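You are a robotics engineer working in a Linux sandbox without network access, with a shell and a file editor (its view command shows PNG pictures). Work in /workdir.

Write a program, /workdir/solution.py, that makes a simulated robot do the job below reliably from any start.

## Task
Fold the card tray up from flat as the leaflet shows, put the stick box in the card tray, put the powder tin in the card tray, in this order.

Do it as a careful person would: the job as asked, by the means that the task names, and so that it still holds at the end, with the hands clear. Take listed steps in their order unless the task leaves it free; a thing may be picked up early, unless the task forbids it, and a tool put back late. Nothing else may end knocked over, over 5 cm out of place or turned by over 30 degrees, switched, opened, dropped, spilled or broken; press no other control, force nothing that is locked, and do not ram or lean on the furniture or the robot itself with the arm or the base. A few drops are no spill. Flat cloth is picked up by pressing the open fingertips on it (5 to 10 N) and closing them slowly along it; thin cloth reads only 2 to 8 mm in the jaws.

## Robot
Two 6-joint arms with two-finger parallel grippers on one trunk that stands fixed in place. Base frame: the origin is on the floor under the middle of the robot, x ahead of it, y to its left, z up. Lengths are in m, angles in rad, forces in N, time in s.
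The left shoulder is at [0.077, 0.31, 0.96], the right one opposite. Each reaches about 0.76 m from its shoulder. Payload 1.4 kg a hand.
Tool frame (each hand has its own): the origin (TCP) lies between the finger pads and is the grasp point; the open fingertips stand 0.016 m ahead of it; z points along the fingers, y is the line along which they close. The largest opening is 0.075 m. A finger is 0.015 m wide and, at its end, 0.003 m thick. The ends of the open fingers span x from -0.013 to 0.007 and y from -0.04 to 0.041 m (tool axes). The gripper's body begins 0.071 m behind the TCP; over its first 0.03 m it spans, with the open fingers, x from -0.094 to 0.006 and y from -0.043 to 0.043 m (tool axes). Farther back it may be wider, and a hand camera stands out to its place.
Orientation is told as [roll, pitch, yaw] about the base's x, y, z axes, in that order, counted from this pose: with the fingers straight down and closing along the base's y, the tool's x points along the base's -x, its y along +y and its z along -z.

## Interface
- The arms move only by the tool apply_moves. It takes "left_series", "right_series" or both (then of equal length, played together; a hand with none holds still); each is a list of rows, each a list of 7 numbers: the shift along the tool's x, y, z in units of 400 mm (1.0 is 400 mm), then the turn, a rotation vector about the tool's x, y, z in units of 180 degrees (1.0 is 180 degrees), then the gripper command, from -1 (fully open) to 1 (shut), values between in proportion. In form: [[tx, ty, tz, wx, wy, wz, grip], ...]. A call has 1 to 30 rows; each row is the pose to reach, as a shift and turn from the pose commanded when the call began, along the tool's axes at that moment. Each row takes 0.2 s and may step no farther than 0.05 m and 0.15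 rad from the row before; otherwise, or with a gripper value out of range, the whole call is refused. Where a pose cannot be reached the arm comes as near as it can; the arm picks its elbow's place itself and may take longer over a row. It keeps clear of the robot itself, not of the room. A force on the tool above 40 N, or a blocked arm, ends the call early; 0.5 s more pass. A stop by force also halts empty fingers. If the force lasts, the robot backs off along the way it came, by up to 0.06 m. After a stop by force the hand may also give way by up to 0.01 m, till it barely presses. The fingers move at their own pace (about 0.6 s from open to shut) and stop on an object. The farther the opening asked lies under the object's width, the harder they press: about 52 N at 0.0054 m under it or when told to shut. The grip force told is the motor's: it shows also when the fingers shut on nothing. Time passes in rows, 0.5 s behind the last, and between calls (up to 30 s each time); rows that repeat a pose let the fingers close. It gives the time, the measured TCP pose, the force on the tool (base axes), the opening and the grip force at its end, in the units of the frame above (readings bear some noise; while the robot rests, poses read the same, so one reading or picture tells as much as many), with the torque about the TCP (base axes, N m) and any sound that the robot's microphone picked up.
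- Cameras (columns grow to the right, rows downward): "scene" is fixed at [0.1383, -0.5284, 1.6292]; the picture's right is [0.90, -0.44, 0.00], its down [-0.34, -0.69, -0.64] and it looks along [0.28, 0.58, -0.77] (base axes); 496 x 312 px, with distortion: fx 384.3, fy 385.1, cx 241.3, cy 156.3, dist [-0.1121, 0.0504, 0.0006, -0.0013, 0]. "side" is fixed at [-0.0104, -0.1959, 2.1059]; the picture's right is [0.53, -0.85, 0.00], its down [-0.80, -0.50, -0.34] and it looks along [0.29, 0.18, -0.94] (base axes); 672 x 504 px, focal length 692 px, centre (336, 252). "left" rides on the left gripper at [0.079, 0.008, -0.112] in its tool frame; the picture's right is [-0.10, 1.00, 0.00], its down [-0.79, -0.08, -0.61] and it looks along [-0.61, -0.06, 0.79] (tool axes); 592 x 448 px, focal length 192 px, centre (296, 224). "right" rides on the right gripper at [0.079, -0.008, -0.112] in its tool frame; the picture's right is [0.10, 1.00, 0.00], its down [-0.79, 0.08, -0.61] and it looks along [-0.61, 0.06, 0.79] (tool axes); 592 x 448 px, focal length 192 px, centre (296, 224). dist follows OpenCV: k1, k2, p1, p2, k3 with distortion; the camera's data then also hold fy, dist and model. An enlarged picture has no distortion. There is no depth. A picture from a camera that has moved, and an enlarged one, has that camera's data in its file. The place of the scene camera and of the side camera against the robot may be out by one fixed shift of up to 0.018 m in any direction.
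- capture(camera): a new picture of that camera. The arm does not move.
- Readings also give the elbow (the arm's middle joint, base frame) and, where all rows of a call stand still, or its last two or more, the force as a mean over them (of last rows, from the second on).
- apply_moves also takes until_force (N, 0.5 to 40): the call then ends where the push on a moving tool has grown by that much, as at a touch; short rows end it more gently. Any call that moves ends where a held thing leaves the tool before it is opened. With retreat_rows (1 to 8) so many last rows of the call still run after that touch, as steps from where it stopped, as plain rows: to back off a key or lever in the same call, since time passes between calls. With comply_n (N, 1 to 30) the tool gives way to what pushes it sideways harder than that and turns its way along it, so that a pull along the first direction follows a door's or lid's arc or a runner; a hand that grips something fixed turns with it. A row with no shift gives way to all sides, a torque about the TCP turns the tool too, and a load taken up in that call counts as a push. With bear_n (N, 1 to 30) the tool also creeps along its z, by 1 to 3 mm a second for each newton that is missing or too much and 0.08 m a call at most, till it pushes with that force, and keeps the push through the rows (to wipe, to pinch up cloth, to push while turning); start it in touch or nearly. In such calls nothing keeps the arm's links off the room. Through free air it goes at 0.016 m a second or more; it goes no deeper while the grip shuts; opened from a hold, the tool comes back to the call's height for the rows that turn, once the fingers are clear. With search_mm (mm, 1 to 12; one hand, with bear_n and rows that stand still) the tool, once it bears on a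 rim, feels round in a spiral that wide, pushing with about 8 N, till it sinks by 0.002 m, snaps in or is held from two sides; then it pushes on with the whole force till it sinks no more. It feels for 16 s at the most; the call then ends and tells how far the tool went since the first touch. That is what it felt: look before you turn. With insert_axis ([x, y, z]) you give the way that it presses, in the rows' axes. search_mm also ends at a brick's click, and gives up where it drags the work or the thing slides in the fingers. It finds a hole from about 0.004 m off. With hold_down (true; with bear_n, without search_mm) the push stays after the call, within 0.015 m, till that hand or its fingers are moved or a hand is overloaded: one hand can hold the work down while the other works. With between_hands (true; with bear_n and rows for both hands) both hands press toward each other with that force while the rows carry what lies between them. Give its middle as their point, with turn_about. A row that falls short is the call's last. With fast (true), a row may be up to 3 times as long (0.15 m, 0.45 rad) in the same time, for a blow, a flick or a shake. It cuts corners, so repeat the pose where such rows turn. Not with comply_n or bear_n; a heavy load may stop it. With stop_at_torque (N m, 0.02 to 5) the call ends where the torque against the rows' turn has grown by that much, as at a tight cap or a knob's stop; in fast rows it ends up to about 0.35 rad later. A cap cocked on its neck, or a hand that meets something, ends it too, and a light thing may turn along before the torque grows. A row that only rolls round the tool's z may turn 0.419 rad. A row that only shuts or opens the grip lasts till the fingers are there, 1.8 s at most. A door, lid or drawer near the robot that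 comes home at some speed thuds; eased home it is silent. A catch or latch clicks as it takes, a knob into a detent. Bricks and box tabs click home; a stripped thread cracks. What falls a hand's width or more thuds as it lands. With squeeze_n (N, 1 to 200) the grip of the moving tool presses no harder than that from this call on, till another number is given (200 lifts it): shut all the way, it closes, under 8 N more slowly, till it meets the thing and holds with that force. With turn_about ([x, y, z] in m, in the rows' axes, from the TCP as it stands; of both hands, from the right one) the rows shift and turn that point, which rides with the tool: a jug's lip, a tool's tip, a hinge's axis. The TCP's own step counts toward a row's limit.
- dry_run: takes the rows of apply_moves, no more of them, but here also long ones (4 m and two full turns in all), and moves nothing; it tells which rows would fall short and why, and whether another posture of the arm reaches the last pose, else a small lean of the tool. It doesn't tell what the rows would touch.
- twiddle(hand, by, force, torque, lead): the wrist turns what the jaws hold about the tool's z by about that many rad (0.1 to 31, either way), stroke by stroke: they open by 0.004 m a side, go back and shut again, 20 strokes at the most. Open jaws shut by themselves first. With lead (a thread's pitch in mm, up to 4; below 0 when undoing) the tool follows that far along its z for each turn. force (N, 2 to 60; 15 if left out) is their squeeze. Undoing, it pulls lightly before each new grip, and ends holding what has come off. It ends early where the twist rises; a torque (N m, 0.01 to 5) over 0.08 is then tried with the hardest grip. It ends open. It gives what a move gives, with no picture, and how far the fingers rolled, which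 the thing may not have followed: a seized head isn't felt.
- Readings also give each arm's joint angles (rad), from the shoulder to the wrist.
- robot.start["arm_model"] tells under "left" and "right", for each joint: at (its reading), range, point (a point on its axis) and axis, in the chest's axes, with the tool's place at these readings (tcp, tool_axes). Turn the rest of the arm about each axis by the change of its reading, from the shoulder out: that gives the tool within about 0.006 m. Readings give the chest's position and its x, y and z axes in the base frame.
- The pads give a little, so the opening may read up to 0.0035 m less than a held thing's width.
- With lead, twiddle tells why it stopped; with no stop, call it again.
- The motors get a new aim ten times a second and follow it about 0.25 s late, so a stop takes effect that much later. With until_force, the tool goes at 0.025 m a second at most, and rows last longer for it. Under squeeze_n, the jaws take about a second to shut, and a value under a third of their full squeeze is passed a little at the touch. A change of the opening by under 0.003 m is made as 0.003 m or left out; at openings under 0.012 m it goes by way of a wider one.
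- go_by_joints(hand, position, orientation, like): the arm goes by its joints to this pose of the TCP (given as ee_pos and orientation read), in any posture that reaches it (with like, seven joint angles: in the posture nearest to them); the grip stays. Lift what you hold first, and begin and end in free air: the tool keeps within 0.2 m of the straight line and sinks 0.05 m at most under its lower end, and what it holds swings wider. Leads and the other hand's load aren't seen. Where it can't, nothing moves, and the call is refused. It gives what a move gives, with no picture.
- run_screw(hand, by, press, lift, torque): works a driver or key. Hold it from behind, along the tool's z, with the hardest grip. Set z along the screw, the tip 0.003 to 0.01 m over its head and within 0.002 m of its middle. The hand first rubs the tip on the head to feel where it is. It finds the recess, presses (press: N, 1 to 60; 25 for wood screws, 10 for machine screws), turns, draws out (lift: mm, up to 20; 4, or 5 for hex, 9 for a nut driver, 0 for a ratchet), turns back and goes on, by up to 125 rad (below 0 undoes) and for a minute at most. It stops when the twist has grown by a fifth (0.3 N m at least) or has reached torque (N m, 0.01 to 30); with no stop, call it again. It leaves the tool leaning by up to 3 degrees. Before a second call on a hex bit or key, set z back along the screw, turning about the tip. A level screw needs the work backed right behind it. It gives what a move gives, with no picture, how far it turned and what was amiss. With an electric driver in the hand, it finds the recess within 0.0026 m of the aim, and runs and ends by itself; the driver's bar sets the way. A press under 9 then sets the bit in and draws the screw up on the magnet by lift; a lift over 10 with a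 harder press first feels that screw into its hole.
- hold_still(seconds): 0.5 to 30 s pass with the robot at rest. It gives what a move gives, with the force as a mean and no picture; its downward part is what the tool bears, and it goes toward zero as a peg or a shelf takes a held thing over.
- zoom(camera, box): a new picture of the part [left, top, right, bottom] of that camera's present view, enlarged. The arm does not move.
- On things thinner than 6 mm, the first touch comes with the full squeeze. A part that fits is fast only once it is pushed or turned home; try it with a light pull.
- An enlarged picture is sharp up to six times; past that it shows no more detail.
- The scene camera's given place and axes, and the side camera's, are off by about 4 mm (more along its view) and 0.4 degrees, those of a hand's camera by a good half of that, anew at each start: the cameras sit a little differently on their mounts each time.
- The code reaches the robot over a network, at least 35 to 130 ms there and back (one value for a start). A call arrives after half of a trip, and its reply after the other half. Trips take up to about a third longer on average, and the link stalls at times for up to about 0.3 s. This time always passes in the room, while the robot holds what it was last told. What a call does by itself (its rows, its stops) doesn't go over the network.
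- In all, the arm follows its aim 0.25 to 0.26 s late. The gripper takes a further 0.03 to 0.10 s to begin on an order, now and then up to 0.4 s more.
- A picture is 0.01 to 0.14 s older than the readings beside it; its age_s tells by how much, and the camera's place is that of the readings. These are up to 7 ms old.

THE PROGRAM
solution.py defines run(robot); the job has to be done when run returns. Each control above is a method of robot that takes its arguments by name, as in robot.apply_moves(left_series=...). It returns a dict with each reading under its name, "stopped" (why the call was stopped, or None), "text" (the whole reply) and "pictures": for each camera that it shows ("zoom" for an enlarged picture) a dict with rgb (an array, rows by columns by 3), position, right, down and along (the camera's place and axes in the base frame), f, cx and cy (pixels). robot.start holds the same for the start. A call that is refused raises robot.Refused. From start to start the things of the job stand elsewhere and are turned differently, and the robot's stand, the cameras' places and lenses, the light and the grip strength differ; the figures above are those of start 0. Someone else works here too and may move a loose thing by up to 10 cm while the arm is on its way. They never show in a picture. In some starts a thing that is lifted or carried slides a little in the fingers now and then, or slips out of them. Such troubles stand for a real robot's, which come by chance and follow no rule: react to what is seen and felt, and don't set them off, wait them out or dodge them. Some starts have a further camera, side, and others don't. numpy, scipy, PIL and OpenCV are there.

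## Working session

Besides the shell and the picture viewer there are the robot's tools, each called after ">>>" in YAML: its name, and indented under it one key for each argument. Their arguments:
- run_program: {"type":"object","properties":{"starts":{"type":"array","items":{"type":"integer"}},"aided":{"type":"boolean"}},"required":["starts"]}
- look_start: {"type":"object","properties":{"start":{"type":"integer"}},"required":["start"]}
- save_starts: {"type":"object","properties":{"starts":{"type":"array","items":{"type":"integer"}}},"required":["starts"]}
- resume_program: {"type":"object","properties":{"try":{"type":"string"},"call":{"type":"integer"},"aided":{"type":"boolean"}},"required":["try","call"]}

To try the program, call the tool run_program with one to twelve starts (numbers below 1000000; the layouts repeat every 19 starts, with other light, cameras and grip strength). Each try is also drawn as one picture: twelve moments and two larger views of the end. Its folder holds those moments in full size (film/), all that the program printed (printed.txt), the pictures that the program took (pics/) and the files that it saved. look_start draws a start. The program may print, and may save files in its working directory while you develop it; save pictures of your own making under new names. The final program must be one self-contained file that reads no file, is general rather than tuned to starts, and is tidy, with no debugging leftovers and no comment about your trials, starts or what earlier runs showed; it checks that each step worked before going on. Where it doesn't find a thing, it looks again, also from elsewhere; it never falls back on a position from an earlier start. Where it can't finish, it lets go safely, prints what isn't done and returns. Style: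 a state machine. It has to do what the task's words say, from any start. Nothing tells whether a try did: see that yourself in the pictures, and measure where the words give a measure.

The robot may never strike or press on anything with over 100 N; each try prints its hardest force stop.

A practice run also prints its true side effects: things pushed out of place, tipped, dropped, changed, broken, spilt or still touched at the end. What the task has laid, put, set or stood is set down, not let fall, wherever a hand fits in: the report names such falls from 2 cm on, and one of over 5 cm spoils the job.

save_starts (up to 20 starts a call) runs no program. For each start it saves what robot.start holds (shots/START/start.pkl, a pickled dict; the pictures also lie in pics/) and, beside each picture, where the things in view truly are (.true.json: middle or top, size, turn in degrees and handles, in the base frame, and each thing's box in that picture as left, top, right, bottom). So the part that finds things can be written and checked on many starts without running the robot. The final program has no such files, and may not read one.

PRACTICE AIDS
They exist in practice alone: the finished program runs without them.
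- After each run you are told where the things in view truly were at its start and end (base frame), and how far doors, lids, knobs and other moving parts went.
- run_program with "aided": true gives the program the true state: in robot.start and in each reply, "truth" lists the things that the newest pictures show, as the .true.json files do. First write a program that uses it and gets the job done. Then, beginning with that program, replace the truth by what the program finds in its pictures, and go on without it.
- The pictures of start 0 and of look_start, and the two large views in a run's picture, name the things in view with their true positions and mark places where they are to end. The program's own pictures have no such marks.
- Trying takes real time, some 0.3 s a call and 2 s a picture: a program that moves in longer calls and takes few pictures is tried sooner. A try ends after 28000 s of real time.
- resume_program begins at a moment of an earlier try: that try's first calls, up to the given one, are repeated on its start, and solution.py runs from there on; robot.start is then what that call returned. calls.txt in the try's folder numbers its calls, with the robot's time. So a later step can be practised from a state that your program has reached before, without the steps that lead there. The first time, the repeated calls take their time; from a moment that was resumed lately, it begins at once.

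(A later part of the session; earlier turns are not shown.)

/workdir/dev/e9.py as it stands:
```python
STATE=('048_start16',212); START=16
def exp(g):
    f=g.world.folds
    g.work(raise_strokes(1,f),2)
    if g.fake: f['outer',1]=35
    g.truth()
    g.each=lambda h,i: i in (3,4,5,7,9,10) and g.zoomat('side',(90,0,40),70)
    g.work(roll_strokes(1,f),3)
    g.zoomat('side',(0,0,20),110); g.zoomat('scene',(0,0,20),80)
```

View /tmp/m.png

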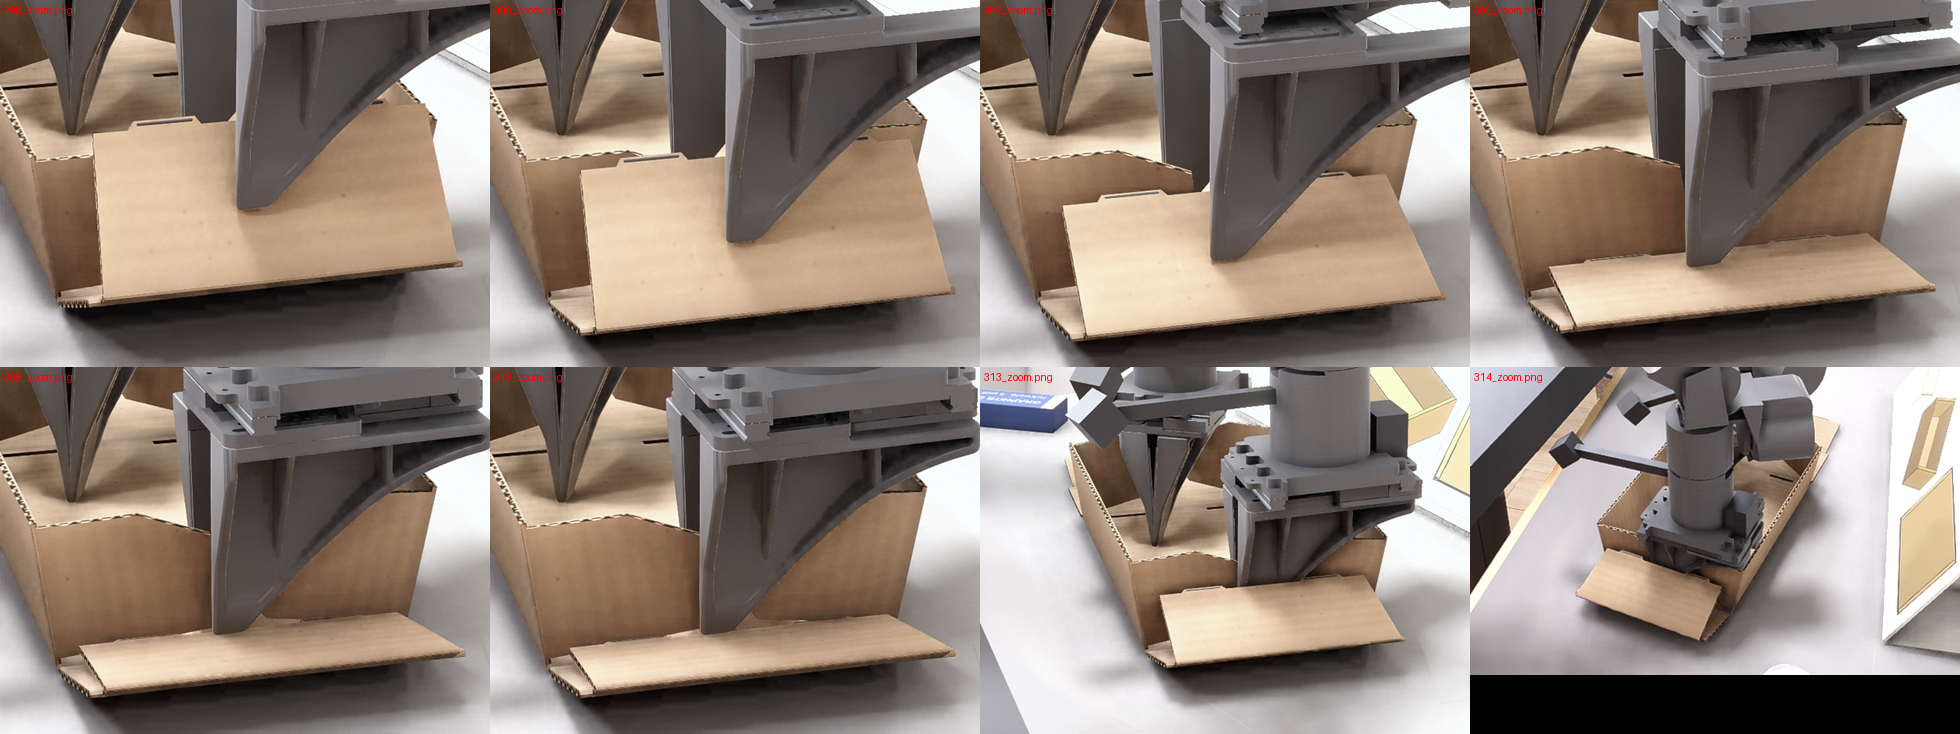

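```bash
cd /workdir && wc -l src/*.py dev/e9.py && cat src/a_geom.py
```

```text
  271 src/a_geom.py
  286 src/c_plan.py
  107 src/e_job.py
   98 src/y_truth.py
    9 dev/e9.py
  771 total
"""Folds the card tray up from flat, then puts the stick box and the powder tin in it.

One hand pins the tray's floor while the other catches a flap by its edge and folds it well past
square, because the creases spring back. Strokes are written in the tray's frame, in mm: u to the
right along the long walls, v away from the robot, z up from the table.
"""
import itertools
import math
from collections import namedtuple

import cv2
import numpy as np
from scipy.spatial.distance import cdist
from scipy.spatial.transform import Rotation

LEFT, RIGHT = HANDS = ('left', 'right')
END = {LEFT: -1, RIGHT: 1}
OTHER = {LEFT: RIGHT, RIGHT: LEFT}
U, V, Z = np.eye(3)
DOWN = np.diag([-1.0, 1.0, -1.0])
TIP = np.array([-5.0, 0.0, 16.0])
OPEN = 75.0


class Trouble(Exception):
    """A step went wrong; the hands have to let go and look again."""


def vec(*values):
    return np.array(values, float)


def turn(rotvec):
    return Rotation.from_rotvec(rotvec).as_matrix()


def rotvec(matrix):
    return Rotation.from_matrix(matrix).as_rotvec()


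def yawed(degrees):
    return turn(Z * math.radians(degrees))


def apply(matrices, vectors):
    return (matrices @ vectors[..., None])[..., 0]


def heading(direction):
    return math.degrees(math.atan2(direction[1], direction[0]))


def swung(start, toward, degrees):
    """The direction that lies so many degrees from `start` on the way to `toward`."""
    return start * math.cos(math.radians(degrees)) + toward * math.sin(math.radians(degrees))


def stance(web, lean=(0, 0, 0)):
    """Fingers down, their web heading `web` degrees, the wrist tipped along `lean` (degrees)."""
    return turn(np.cross(Z, np.radians(lean))) @ yawed(web) @ DOWN


# ---------------------------------------------------------------------------------- the arms

UPPER_ARM, FOREARM, FOREARM_BEND, WRIST = 0.264, 0.2522, 0.2402, 0.0706
WRIST_TO_TCP = vec(0.0445, 0, 0.1679)
SHOULDER = {LEFT: vec(0.06, 0.3, 0.96), RIGHT: vec(0.06, -0.3, 0.96)}
JOINT_LOW = vec(-2.5, -1.536, 0.45, -1.536, -1.536, -2.059)
JOINT_HIGH = vec(2.5, 2.059, 3.054, 1.536, 1.536, 2.059)
JOINT_STIFFNESS = vec(80, 80, 80, 10, 10, 10)
JOINT_STICKING = np.radians([0.3, 0.85, 0.5, 0.6, 0.55, 0.55])

# Balls that cover a hand: x, y, z and radius in tool mm, and which way each slides as it opens.
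FINGER_BALLS = [(x, side * y, z, r, side) for x, y, z, r in (
    (-5, 2, 10, 6), (-10, 4, -8, 11), (-8, 8, -32, 12), (-28, 8, -32, 12),
    (-8, 15, -58, 14), (-50, 12, -56, 14), (-86, 18, -64, 13)) for side in (1, -1)]
HAND_BALLS = np.array(
    FINGER_BALLS
    + [(x, side * 71, -70, 11, -side) for x in (-19, -52, -85) for side in (1, -1)]
    + [(x, side * 32, -90, 17, 0) for x in (-14, -47, -80) for side in (1, -1)]
    + [(-44.5, 0, -120, 31, 0), (-44.5, 0, -160, 31, 0), (84, 0, -128, 20, 0), (35, 0, -135, 12, 0)], float)
RADII = np.r_[HAND_BALLS[:, 3], 30, 28, 28, 40, 40, 40, 40, 44] / 1000


def joints(hand, pos, rot):
    """Joint angles for TCP poses; a pose out of reach gives angles out of range."""
    w = pos - rot @ WRIST_TO_TCP - SHOULDER[hand]
    base = np.arctan2(w[..., 1], w[..., 0])
    c, s = np.cos(base)[..., None], np.sin(base)[..., None]
    ahead, across = c * rot[..., 0, :] + s * rot[..., 1, :], c * rot[..., 1, :] - s * rot[..., 0, :]
    pitch = np.arctan2(ahead[..., 2], rot[..., 2, 2]) % (2 * math.pi)
    out = np.hypot(w[..., 0], w[..., 1]) - 0.02 - WRIST * np.sin(pitch)
    up = w[..., 2] - WRIST * np.cos(pitch)
    stretch = (out ** 2 + up ** 2 - UPPER_ARM ** 2 - FOREARM ** 2) / (2 * UPPER_ARM * FOREARM)
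    bend = np.arccos(np.clip(stretch, -1, 1)) - 3 * np.maximum(stretch - 1, 0)
    lift = np.arctan2(out, up) - np.arctan2(FOREARM * np.sin(bend), UPPER_ARM + FOREARM * np.cos(bend))
    elbow = bend + FOREARM_BEND
    return np.stack([base, lift, elbow, pitch - lift - elbow, np.arcsin(np.clip(across[..., 2], -1, 1)),
                     np.arctan2(-across[..., 0], across[..., 1])], -1)


def limbs(hand, q):
    """For joint angles: a point on each joint's axis, the axes, and the TCP's pose."""
    q = np.moveaxis(q, -1, 0)[..., None]
    ahead = np.cos(q[0]) * U + np.sin(q[0]) * V
    across = np.cos(q[0]) * V - np.sin(q[0]) * U

    def along(angle):
        return ahead * np.sin(angle) + Z * np.cos(angle)

    pitch = q[1] + q[2] + q[3]
    base = SHOULDER[hand] + 0 * ahead
    shoulder = base + 0.02 * ahead
    elbow = shoulder + UPPER_ARM * along(q[1])
    cuff = elbow + FOREARM * along(q[1] + q[2] - FOREARM_BEND)
    wrist = cuff + WRIST * along(pitch)
    x, z = along(pitch + math.pi / 2), along(pitch) * np.cos(q[4]) + across * np.sin(q[4])
    y = np.cross(z, x)
    rot = np.stack([x * np.cos(q[5]) - y * np.sin(q[5]), x * np.sin(q[5]) + y * np.cos(q[5]), z], -1)
    return (np.stack([base, shoulder, elbow, cuff, wrist, wrist], -2),
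            np.stack([Z + 0 * z, across, across, across, -x, -z], -2), wrist + rot @ WRIST_TO_TCP, rot)


def strained(hand, q, wrench):
    """The angles to ask of the soft joints so that they stand at q while the tool gives that wrench."""
    points, axes, pos, _ = limbs(hand, q)
    torque = apply(np.cross(axes, pos[..., None, :] - points), wrench[..., :3]) + apply(axes, wrench[..., 3:])
    return q + torque / JOINT_STIFFNESS


def joint_room(q):
    return np.minimum(q - JOINT_LOW, JOINT_HIGH - q).min(-1)


def arm_balls(hand, q, opening):
    """Centres of the balls that cover the hand and the forearm."""
    points, axes, pos, rot = limbs(hand, q)
    local = HAND_BALLS[:, :3] + (np.asarray(opening)[..., None] * HAND_BALLS[:, 4] / 2)[..., None] * V
    elbow, cuff, wrist = (points[..., k:k + 1, :] for k in (2, 3, 4))
    motor = cuff + (wrist - cuff) * vec([1.1], [1.05], [0.7]) + axes[..., 4:5, :] * vec([0.044], [0.081], [0.081])
    return np.concatenate([pos[..., None, :] + local @ np.swapaxes(rot, -1, -2) / 1000, motor,
                           elbow + (cuff - elbow) * np.linspace(0.2, 1.08, 5)[:, None]], -2)


def arm_gap(balls, others):
    """Least distance between one arm's balls and any of the other arm's postures."""
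    others = others.reshape(-1, 3)
    apart = cdist(balls.reshape(-1, 3), others) - np.resize(RADII, len(others))
    return (apart.min(-1).reshape(balls.shape[:-1]) - RADII).min(-1)


Goal = namedtuple('Goal', 'pos rot opening wrench', defaults=(np.zeros(6),))


class Arms:
    """Moves the hands, aiming past each goal by what the soft, sticky joints will lose."""

    def __init__(self, robot):
        self.robot, self.reading = robot, robot.start
        self.goal, self.sent, self.sticking = {}, {}, {}
        for hand in HANDS:
            self.settle(hand, Goal(*self.pose(hand), OPEN))

    def call(self, control, **arguments):
        try:
            reply = getattr(self.robot, control)(**arguments)
        except self.robot.Refused as refusal:
            raise Trouble(f'{control} was refused: {refusal}') from None
        if 'left_ee_pos' in reply:
            self.reading = reply
        return reply

    def pose(self, hand):
        rot = Rotation.from_euler('xyz', self.reading[hand + '_orientation']).as_matrix()
        return vec(*self.reading[hand + '_ee_pos']), rot @ DOWN

    def opening(self, hand):
        return 1000 * self.reading[hand + '_grip_width']

    def settle(self, hand, goal):
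        self.goal[hand] = self.sent[hand] = goal
        self.sticking[hand] = np.zeros(6)

    @staticmethod
    def line(a, b, pace):
        """Rows from one goal straight to the next, `pace` mm apart at most."""
        spin = rotvec(a.rot.T @ b.rot)
        count = math.ceil(max(1, 1000 * np.linalg.norm(b.pos - a.pos) / pace,
                              np.linalg.norm(spin) / 0.14 + np.linalg.norm((b.wrench - a.wrench)[:3]) / 3))
        return [Goal(a.pos + (b.pos - a.pos) * k, a.rot @ turn(spin * k), b.opening,
                     a.wrench + (b.wrench - a.wrench) * k) for k in np.arange(1, count + 1) / count]

    def aim(self, hand, goal):
        before, q = (joints(hand, g.pos, g.rot) for g in (self.goal[hand], goal))
        self.goal[hand] = goal
        self.sticking[hand] = np.clip(self.sticking[hand] + (q - before) / 0.004, -1, 1)
        q = strained(hand, q, goal.wrench) + self.sticking[hand] * JOINT_STICKING
        return Goal(*limbs(hand, np.clip(q, JOINT_LOW, JOINT_HIGH))[2:], goal.opening)

    def play(self, hand, rows, **options):
        path = [self.sent[hand]]
        for goal in rows:
            path += self.line(path[-1], self.aim(hand, goal), 45)
        for first in range(1, len(path), 30):
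            start, aims = path[first - 1], path[first:first + 30]
            series = [np.r_[start.rot.T @ (g.pos - start.pos) / 0.4, rotvec(start.rot.T @ g.rot) / math.pi,
                            1 - 2 * g.opening / OPEN].tolist() for g in aims]
            reply = self.call('apply_moves', **{hand + '_series': series}, **options)
            self.sent[hand] = aims[-1]
            problem = reply['stopped'] or next((reply[key] for key in reply if 'out of reach' in key), None)
            if problem:
                raise Trouble(f'the {hand} arm stopped short: {problem}')


# ---------------------------------------------------------------------------------- the tray

CARD = 3.0
FLOOR_U, FLOOR_V, EAR_U = 108.3, 66.4, 104.8
WALL, OUTER, TOP, INNER = 58.7, 58.05, 6.7, 57.25
FLAP = OUTER + TOP + INNER
EAR_OUTLINE = ((0, 3.9), (0, 56.9), (38.8, 54.2), (63.4, 41.1), (63.4, 7.6), (59.7, 3.9))
HINGES = ([('wall', sv) for sv in (-1, 1)] + [('ear', su, sv) for su in (-1, 1) for sv in (-1, 1)]
          + [(name, su) for su in (-1, 1) for name in ('outer', 'top', 'inner')])

Frame = namedtuple('Frame', 'pos rot')
Block = namedtuple('Block', 'pos rot half')
Panel = namedtuple('Panel', 'corners axes')


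def panels(folds):
    """The blank's panels, in the tray's frame and in metres, for fold angles in degrees."""
    found = {}

    def add(name, origin, a, b, outline):
        axes = np.stack([a, b, np.cross(a, b)], 1)
        found[name] = Panel((origin + Z * CARD / 2 + np.array(outline) @ axes[:, :2].T) / 1000, axes)

    def strip(length, root, end):
        return (0, root), (length, end), (length, -end), (0, -root)

    add(('floor',), -U * FLOOR_U, U, V, strip(2 * FLOOR_U, FLOOR_V, FLOOR_V))
    for sv in (-1, 1):
        rise, inward = (swung(sv * V, Z, folds['wall', sv] + more) for more in (0, 90))
        add(('wall', sv), sv * V * FLOOR_V, rise, U, strip(WALL, 106.2, 106.2))
        for su in (-1, 1):
            add(('ear', su, sv), vec(su * EAR_U, sv * FLOOR_V, 0),
                swung(su * U, inward, folds['ear', su, sv]), rise, EAR_OUTLINE)
    for su in (-1, 1):
        origin, angle = su * U * FLOOR_U, 0
        for name, length, root, end in (('outer', OUTER, 68, 68), ('top', TOP, 64.3, 64), ('inner', INNER, 64, 61.3)):
            angle += folds[name, su]
            add((name, su), origin, swung(su * U, Z, angle), V, strip(length, root, end))
            origin = origin + swung(su * U, Z, angle) * length
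    return found


def panel_blocks(tray, folds):
    """Blocks, in the base frame, round the panels that stand off the table."""
    blocks = []
    for corners, axes in panels(folds).values():
        if corners[:, 2].max() > 0.01:
            low, high = (corners @ axes).min(0), (corners @ axes).max(0)
            blocks.append(Block(tray.pos + tray.rot @ axes @ (low + high) / 2, tray.rot @ axes, (high - low) / 2))
    return blocks


def block_gap(points, block):
    outside = np.abs((points - block.pos) @ block.rot) - block.half
    return np.linalg.norm(np.maximum(outside, 0), axis=-1) + np.minimum(outside.max(-1), 0)
```

```bash
cd /workdir && cat src/c_plan.py
```

```text
# ---------------------------------------------------------------------------------- strokes

# `point` (tool mm) goes to `at` (tray mm) at `pace` mm a row, pushes with `force`, then waits.
Way = namedtuple('Way', 'at stance opening point force pace wait', defaults=(TIP, 0 * Z, 20, 0))
Stroke = namedtuple('Stroke', 'cost hand ways')
Plan = namedtuple('Plan', 'score hand ways pin')
NO_ERROR = Frame(0 * Z, np.eye(3))
FINGER_FLEX = 0.8
PIN_FORCE = 20
CARD_FRICTION = 0.4
ROOMY = 20
TRUNK = Block(0.835 * Z, np.eye(3), vec(0.158, 1, 0.028)), Block(1.1 * Z, np.eye(3), vec(0.125, 1, 0.25))
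# Points on the two edges of the shut fingers, from their tip.
BLADE = np.array([(x, side * (3 + up / 10 + up ** 2 / 330), -up) for up in range(0, 50, 4)
                  for x in (7 + up / 18, -8 - up * 0.95) for side in (1, -1)])


def goal_of(tray, way, error=NO_ERROR):
    """The pose to ask of a hand whose fingertips lie off their reading by `error`."""
    rot, force = error.rot.T @ tray.rot @ way.stance, way.force @ tray.rot.T
    flex = FINGER_FLEX * (force - rot[..., 2] * (force * rot[..., 2]).sum(-1, keepdims=True))
    tips = (way.at + apply(way.stance, TIP - way.point)) @ tray.rot.T + flex
    return Goal(tray.pos - error.pos + (tips - rot @ TIP) / 1000, rot, way.opening,
                np.concatenate([force, np.cross(apply(rot, way.point) / 1000, force)], -1))


def stacked(ways):
    return Way(*map(np.array, zip(*ways)))


def fingertip(hold, toward, opening):
    """The tip's gripping edge on the finger that lies to that side."""
    return TIP + V * np.sign(hold[:, 1] @ toward) * opening / 2


def catch_ways(hinge, out, length, hold, press, swing):
    """Gets a finger under a flat edge and swings it up to 30 degrees.

    The fingertip first carries the edge by friction alone, far enough for the crease to keep some
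    of the bend, and then comes down again for a deeper bite.
    """
    point = fingertip(hold, out, OPEN)

    def beside(ahead, up, push=0, down=0, pace=20):
        return Way(hinge + out * (length + ahead) + Z * up, hold, OPEN, point, -Z * down - out * push, pace)

    def carry(angle, pace, push=press, lift=1, wait=0):
        ray = swung(out, Z, angle)
        force = lift * swung(out, Z, angle + 90) - push * ray
        return Way(hinge + ray * length, hold, OPEN, point, force, pace, wait)

    return [beside(10, 90), beside(10, 12), beside(6, -2, pace=2), beside(6, -2, 0, 5), beside(0, -2, press, 5, 2),
            carry(0.8, 0.6), carry(6, 4), carry(swing / 2, 8), carry(swing, 8, wait=2),
            carry(swing / 2, 8, lift=0), carry(8, 8, 0, 0), beside(10, 16, pace=8), beside(10, 5, pace=5),
            beside(0, 5, press - 1, pace=3), carry(10, 4, press - 1), carry(20, 8, press - 1), carry(30, 8, 4)]


def lift_strokes(sv):
    """Swings the floor up by this wall's edge, about the far wall's crease, and grips the wall."""
    out = sv * V
    for hand, u, side in itertools.product(HANDS, (75, 50, 20), (0, 12, 24)):
        hold = turn(V * END[hand] * math.radians(side)) @ stance(90 + 90 * END[hand], 5 * out)
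        hinge = vec(END[hand] * u, -sv * FLOOR_V, 0)
        ways = catch_ways(hinge, out, 2 * FLOOR_V + WALL, hold, 7, 28)
        ways += [Way(hinge + out * ahead + Z * up, hold, opening, fingertip(hold, out, opening), -out * push, 7, wait)
                 for ahead, up, opening, push, wait in ((143, 124, OPEN, 3, 0), (115, 140, OPEN, 1.5, 0),
                                                        (110, 124, OPEN, 1.5, 0), (108, 124, 30, 1.5, 0),
                                                        (82, 124, 0, 1, 6))]
        yield Stroke(side / 5, hand, ways)


def wall_strokes(sv, folds):
    """Pushes a long wall right over. The finger rises with the edge, which would jam on it otherwise."""
    out, start = sv * V, folds['wall', sv]
    for hand, u, side, lean, gap in itertools.product(HANDS, (80, 55, 30), (0, 15), (10, 0, -10), (OPEN, 36)):
        hold = turn(V * END[hand] * math.radians(side)) @ stance(90 + 90 * END[hand], lean * out)

        def touch(angle, radius, shift, push=0, opening=OPEN, wait=0):
            at = vec(END[hand] * u, sv * FLOOR_V, 2) + radius * swung(out, Z, angle) + shift[0] * out + shift[1] * Z
            return Way(at, hold, opening, fingertip(hold, out, opening),
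                       push * swung(out, Z, angle + 90 + max(angle - 120, 0) / 2), 7 if push else 15, wait)

        bite = min(22, WALL * math.sin(math.radians(start)) - 1)
        ways = [touch(start, WALL, (14, 65)), touch(start, WALL, (14, -bite)), touch(start, WALL, (1, -bite), 0.5)]
        ways += [touch(angle, WALL, (1, -min(bite, 16)), 2.5) for angle in (35, 50, 70) if angle > start + 5]
        ways += [touch(90, 42, (2, 0), 3.5, gap), touch(115, 42, (2, 0), 4.5, gap), touch(135, 42, (1, 1), 6, gap),
                 touch(149, 42, (1, 1), 15, gap, 15), touch(130, 42, (1, 1), 3, gap), touch(105, 42, (2, 2), 0, gap),
                 touch(90, 45, (18, 0), 0, gap), touch(90, 95, (18, 0), 0, gap)]
        yield Stroke(side / 5 + (10 - lean) / 5, hand, ways)


def crease_strokes(sv, folds):
    """Grips a long wall that stands half up and tips it well past square."""
    out = sv * V
    for hand, u, side, angle in itertools.product(HANDS, (60, 30, 0), (0, 15), (120, 114, 108)):
        root = vec(END[hand] * u, sv * FLOOR_V, 0)

        def grip(angle, opening, ahead=0, up=0, down=0, pace=15, wait=0):
            hold = turn(U * sv * math.radians(angle - 90)) @ stance(90 + 90 * END[hand], END[hand] * side * U)
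            return Way(root + 28 * swung(out, Z, angle) + ahead * out + up * Z, hold, opening, TIP, -down * Z, pace, wait)

        yield Stroke(side / 5 + (120 - angle) / 2, hand,
                     [grip(90, OPEN, 22, 62), grip(90, OPEN, 22), grip(90, 0, pace=4, wait=0.5),
                      grip(angle, 0, down=5, wait=15), grip(85, 0), grip(90, OPEN, 15, pace=3), grip(90, OPEN, 15, 62)])


def ear_strokes(su, sv, folds):
    """Sweeps an ear in with shut fingers. A touch low down and far out is best: it spares the wall."""
    rise, inward = (swung(sv * V, Z, min(folds['wall', sv], 90) + more) for more in (0, 90))
    root, start = vec(su * EAR_U, sv * FLOOR_V, 0) + 24 * rise, folds['ear', su, sv]
    for web, side, back in itertools.product(range(120, -31, -30), (0, 15, 30), (-8, 0, 12, 24)):
        hold, ways, cost = stance(90 + su * web, (su * side, -back, 0)), [], side / 30 + abs(back) / 24
        blade = BLADE @ hold.T
        blade = blade[blade[:, 2] < 28]
        path = [(start, 14, 66, 0), (start, 14, 0, 0)] + [(angle, 0, 0, 0) for angle in np.linspace(start, 105, 5)]
        for angle, clear, up, wait in path + [(135, 0, 0, 8), (95, 3, 0, 0), (75, 8, 0, 0), (75, 8, 66, 0)]:
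            along, push = (swung(su * U, inward, angle + more) for more in (0, 90))
            touch = blade[(blade @ push).argmax()]
            at = root + (50 - touch @ along / 2) * along - push * (touch @ push + clear) + Z * up
            ways.append(Way(at, hold, 0, force=push * (not clear), pace=12, wait=wait))
            cost += (touch[2] / 20 + touch @ push / 8) * (angle < 40) + max(-touch @ along - 12, 0) / 20
        yield Stroke(cost, LEFT if su < 0 else RIGHT, ways)


def end_stances(su, side):
    for back in (0, 10, 20, 30):
        yield back / 4, turn(U * math.radians(back)) @ stance(90, su * side * U)


def bend_strokes(su):
    """Catches a flat end flap and bends its far half up."""
    out = su * U
    for cost, hold in end_stances(su, 5):
        ways = catch_ways(out * FLOOR_U, out, FLAP, hold, 5, 28)[:14]
        ways += [Way(out * (FLOOR_U + OUTER) + swung(out, Z, angle) * radius, hold, gap, fingertip(hold, out, gap),
                     -out * push, 8, wait)
                 for angle, radius, push, gap, wait in ((20, 60, 3, OPEN, 0), (40, 56, 3, OPEN, 0), (62, 52, 2.5, 45, 0), (90, 48, 2.5, 30, 0),
                                                        (118, 48, 3, 24, 5), (70, 52, 0, 30, 0), (45, 60, 0, 45, 0), (68, 115, 0, 45, 0))]
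        yield Stroke(cost, LEFT if su < 0 else RIGHT, ways)


def on_flap(su, outer, bend, along, off=0):
    """A point of an inner wall, `off` mm before the face that ends up inside the tray."""
    out, top = su * U, min(0.7 * bend, 90)
    return (out * FLOOR_U + Z * CARD / 2 + OUTER * swung(out, Z, outer) + TOP * swung(out, Z, outer + top)
            + along * swung(out, Z, outer + bend) + off * swung(out, Z, outer + bend - 90))


def raise_strokes(su, folds, pre=False):
    """Grips the bent-up inner wall and swings the end wall upright by it."""
    out, start = su * U, folds['outer', su]
    for (cost, upright), tip in itertools.product(end_stances(su, 0), (45, 35) if pre else (30, 20)):
        def grip(outer, lean, opening=0, ahead=0, up=0, push=0, pace=12, wait=0):
            return Way(on_flap(su, outer, 90 + lean - outer, 26) + ahead * out + up * Z,
                       turn(-su * V * math.radians(lean)) @ upright, opening, TIP,
                       push * swung(out, Z, outer + 90), pace, wait)

        yield Stroke(cost + (45 - tip) / 2, LEFT if su < 0 else RIGHT,
                     [grip(start, 0, 64, 20, 62), grip(start, 0, 64, 20), grip(start, 0, pace=4, wait=0.5),
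                      ] + ([grip(0, tip, push=-4, wait=10), grip(0, 0), grip(0, 0, 30, 4, pace=1, wait=0.5), grip(0, 0, 30, 4, 55)] if pre else
                      [grip(35, tip, push=2), grip(72, tip, push=2, wait=3), grip(38, 8),
                      grip(38, 8, 30, pace=1, wait=0.5), grip(38, 8, 30, 0, 55)]))


def roll_strokes(su, folds):
    """Rolls the inner wall over with one finger, then pinches the double wall till its tabs take."""
    out, outer, bend = su * U, folds['outer', su], folds['top', su] + folds['inner', su]
    for cost, hold in end_stances(su, 0):
        def press(outer, bend, off=2, up=0, down=0, opening=66, pace=6):
            return Way(on_flap(su, outer, bend, 40, off) + up * Z, hold, opening, fingertip(hold, -out, opening),
                       -down * Z, pace)

        ways = [press(outer, bend, 25, 45, pace=20), press(outer, bend, 25, 4, pace=20), press(outer, bend, 3, 4),
                press((outer + 72) / 2, bend + 10, 3, 3, 1), press(70, 85, down=2), press(74, 105, down=3),
                press(78, 118, down=4), press(82, 128, down=4, opening=56)]
        for outer_to, angle, gap in ((85, 138, 42), (88, 146, 34), (90, 154, 27), (90, 162, 21), (90, 171, 15)):
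            ways.append(press(outer_to, angle, 1, down=5 * math.sin(math.radians(angle)), opening=gap, pace=4))
        ways.append(Way(out * (FLOOR_U - 3.3) + Z * 19, hold, 0, pace=5, wait=1))
        yield Stroke(cost, LEFT if su < 0 else RIGHT, ways)


def pin_ways(across):
    """The ways to pin the card, on lines along the tray that lie at these v."""
    leans = [0 * U] + [tip * swung(U, V, toward) for tip in (14, 28, 40) for toward in range(-210, 31, 30)]
    ways = []
    for web, lean, opening in itertools.product(range(-30, 211, 30), leans, (0, 40)):
        hold = stance(web, lean)
        if opening == 0 or abs(hold[2, 1]) > 0.3:
            point = fingertip(hold, -Z, opening)
            ways += [Way(vec(u, v, 2), hold, opening, point, -PIN_FORCE * Z)
                     for u in (-80, -50, -20, 0, 20, 50, 80) for v in across]
    return stacked(ways)


def wall_grips(sv):
    """The ways to hold a long wall a little short of upright, pressing the tray down by it."""
    ways = []
    for web, side, u in itertools.product((0, 180), (-15, 0, 15), range(-60, 61, 20)):
        hold = turn(U * sv * math.radians(-8)) @ stance(web, side * U)
        ways.append(Way(vec(u, sv * FLOOR_V, 0) + 30 * swung(sv * V, Z, 82), hold, 0, TIP, -14 * Z))
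    return stacked(ways)


WALL_GRIPS = {sv: wall_grips(sv) for sv in (-1, 1)}
FLOOR_PINS = pin_ways((-40, -20, 0, 20))
WALL_PINS = {sv: pin_ways([sv * (FLOOR_V + 25)]) for sv in (-1, 1)}


def hardest_push(ways):
    return max(ways, key=lambda way: np.linalg.norm(way.force[:2]))


def pin_grip(pins, ways):
    """For each pin, in hundredths, how much of the tray's friction on the table the stroke leaves."""
    push = hardest_push(ways)
    spread = np.hypot(FLOOR_U, FLOOR_V) - (pins.at[:, 0] / 13) ** 2
    twist = np.cross(push.at - pins.at, push.force)[:, 2] / spread
    return 100 - 100 * np.hypot(twist, np.linalg.norm(push.force[:2]) / 3) / (CARD_FRICTION * PIN_FORCE)


def own_room(q, balls):
    """How far, in mm, an arm is from the trunk and its limits; a joint's degree counts as two."""
    trunk = (np.minimum(*(block_gap(balls, block) for block in TRUNK)) - RADII)[..., :len(HAND_BALLS)].min(-1)
    return np.minimum(1000 * trunk, 2 * np.degrees(joint_room(q)))


class World:
    """What is known of the tray and of what stands round it."""

    def __init__(self):
        self.tray = None
        self.folds = dict.fromkeys(HINGES, 0.0)
        self.things = {}

    def postures(self, hand, ways, tray, fingers_touch):
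        """The room that the arm has at each way, and its balls there, as it stands and as it is aimed."""
        goal = goal_of(tray, ways)
        q = joints(hand, goal.pos, goal.rot)
        q = np.stack([q, strained(hand, q, goal.wrench)])
        balls = arm_balls(hand, q, goal.opening)
        return np.minimum(self.room(q[0], balls[0], tray, fingers_touch), own_room(q[1], balls[1])), balls

    def room(self, q, balls, tray, fingers_touch):
        """How freely an arm stands, in mm."""
        gaps = [(balls[..., 2] - RADII - tray.pos[2])[..., 8:]]
        gaps += [block_gap(balls, block) - RADII for block in self.things.values()]
        gaps += [(block_gap(balls, block) - RADII + 0.01)[..., len(FINGER_BALLS) * fingers_touch:]
                 for block in panel_blocks(tray, self.folds)]
        return np.minimum(1000 * np.concatenate(gaps, -1).min(-1), own_room(q, balls))

    def plan(self, strokes, tray, pins=FLOOR_PINS, passing=()):
        """The stroke, and the place for the other hand to pin the floor, that leave most room."""
        ranked = []
        for cost, hand, ways in strokes:
            room, balls = self.postures(hand, stacked(ways), tray, True)
            ranked.append((min(room.min(), ROOMY), cost, hand, ways, balls))
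        ranked.sort(key=lambda entry: entry[1] - entry[0])
        if pins is None:
            room, cost, hand, ways, _ = ranked[0]
            return Plan(room - cost, hand, ways, None)
        best, known = Plan(-math.inf, None, None, None), {}
        pins = pins._replace(force=pins.force - hardest_push(ways).force * vec(1, 1, 0) / 2)
        costs = 8 * np.linalg.norm(pins.stance[:, :2, 2], axis=1) + np.abs(pins.at - pins.at.mean(0)) @ vec(0.025, 0.07, 0)
        for room, cost, hand, ways, balls in ranked[:12]:
            if hand not in known and room - cost > best.score:
                free, pinning = self.postures(OTHER[hand], pins, tray, pins.at[0, 2] > 20)
                for block in (block for folds in passing for block in panel_blocks(tray, self.folds | folds)):
                    free = np.minimum(free, 1000 * (block_gap(pinning[0], block) - RADII).min(-1) + 10)
                known[hand] = free, pinning
            if room - cost > best.score:
                free, pinning = known[hand]
                free = np.minimum(np.minimum(free, room), pin_grip(pins, ways) / 2)
                free = np.minimum(free, END[hand] * (hardest_push(ways).at[0] - pins.at[:, 0]))
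                nearest = balls[1, np.argmax(END[hand] * balls[1, :, :len(HAND_BALLS), 1].mean(-1))]
                free = np.minimum(free, 1000 * arm_gap(pinning[0], nearest))
                order = np.argsort(costs - free)
                for some in np.array_split(order, len(order) // 40)[:40]:
                    if free[some[0]] - costs[some[0]] - cost <= best.score:
                        break
                    apart = 1000 * arm_gap(pinning[:, some], balls).min(0)
                    scores = np.minimum(free[some], apart) - costs[some] - cost
                    if scores.max() > best.score:
                        best = Plan(scores.max(), hand, ways, Way(*(field[some[scores.argmax()]] for field in pins)))
        return best
```

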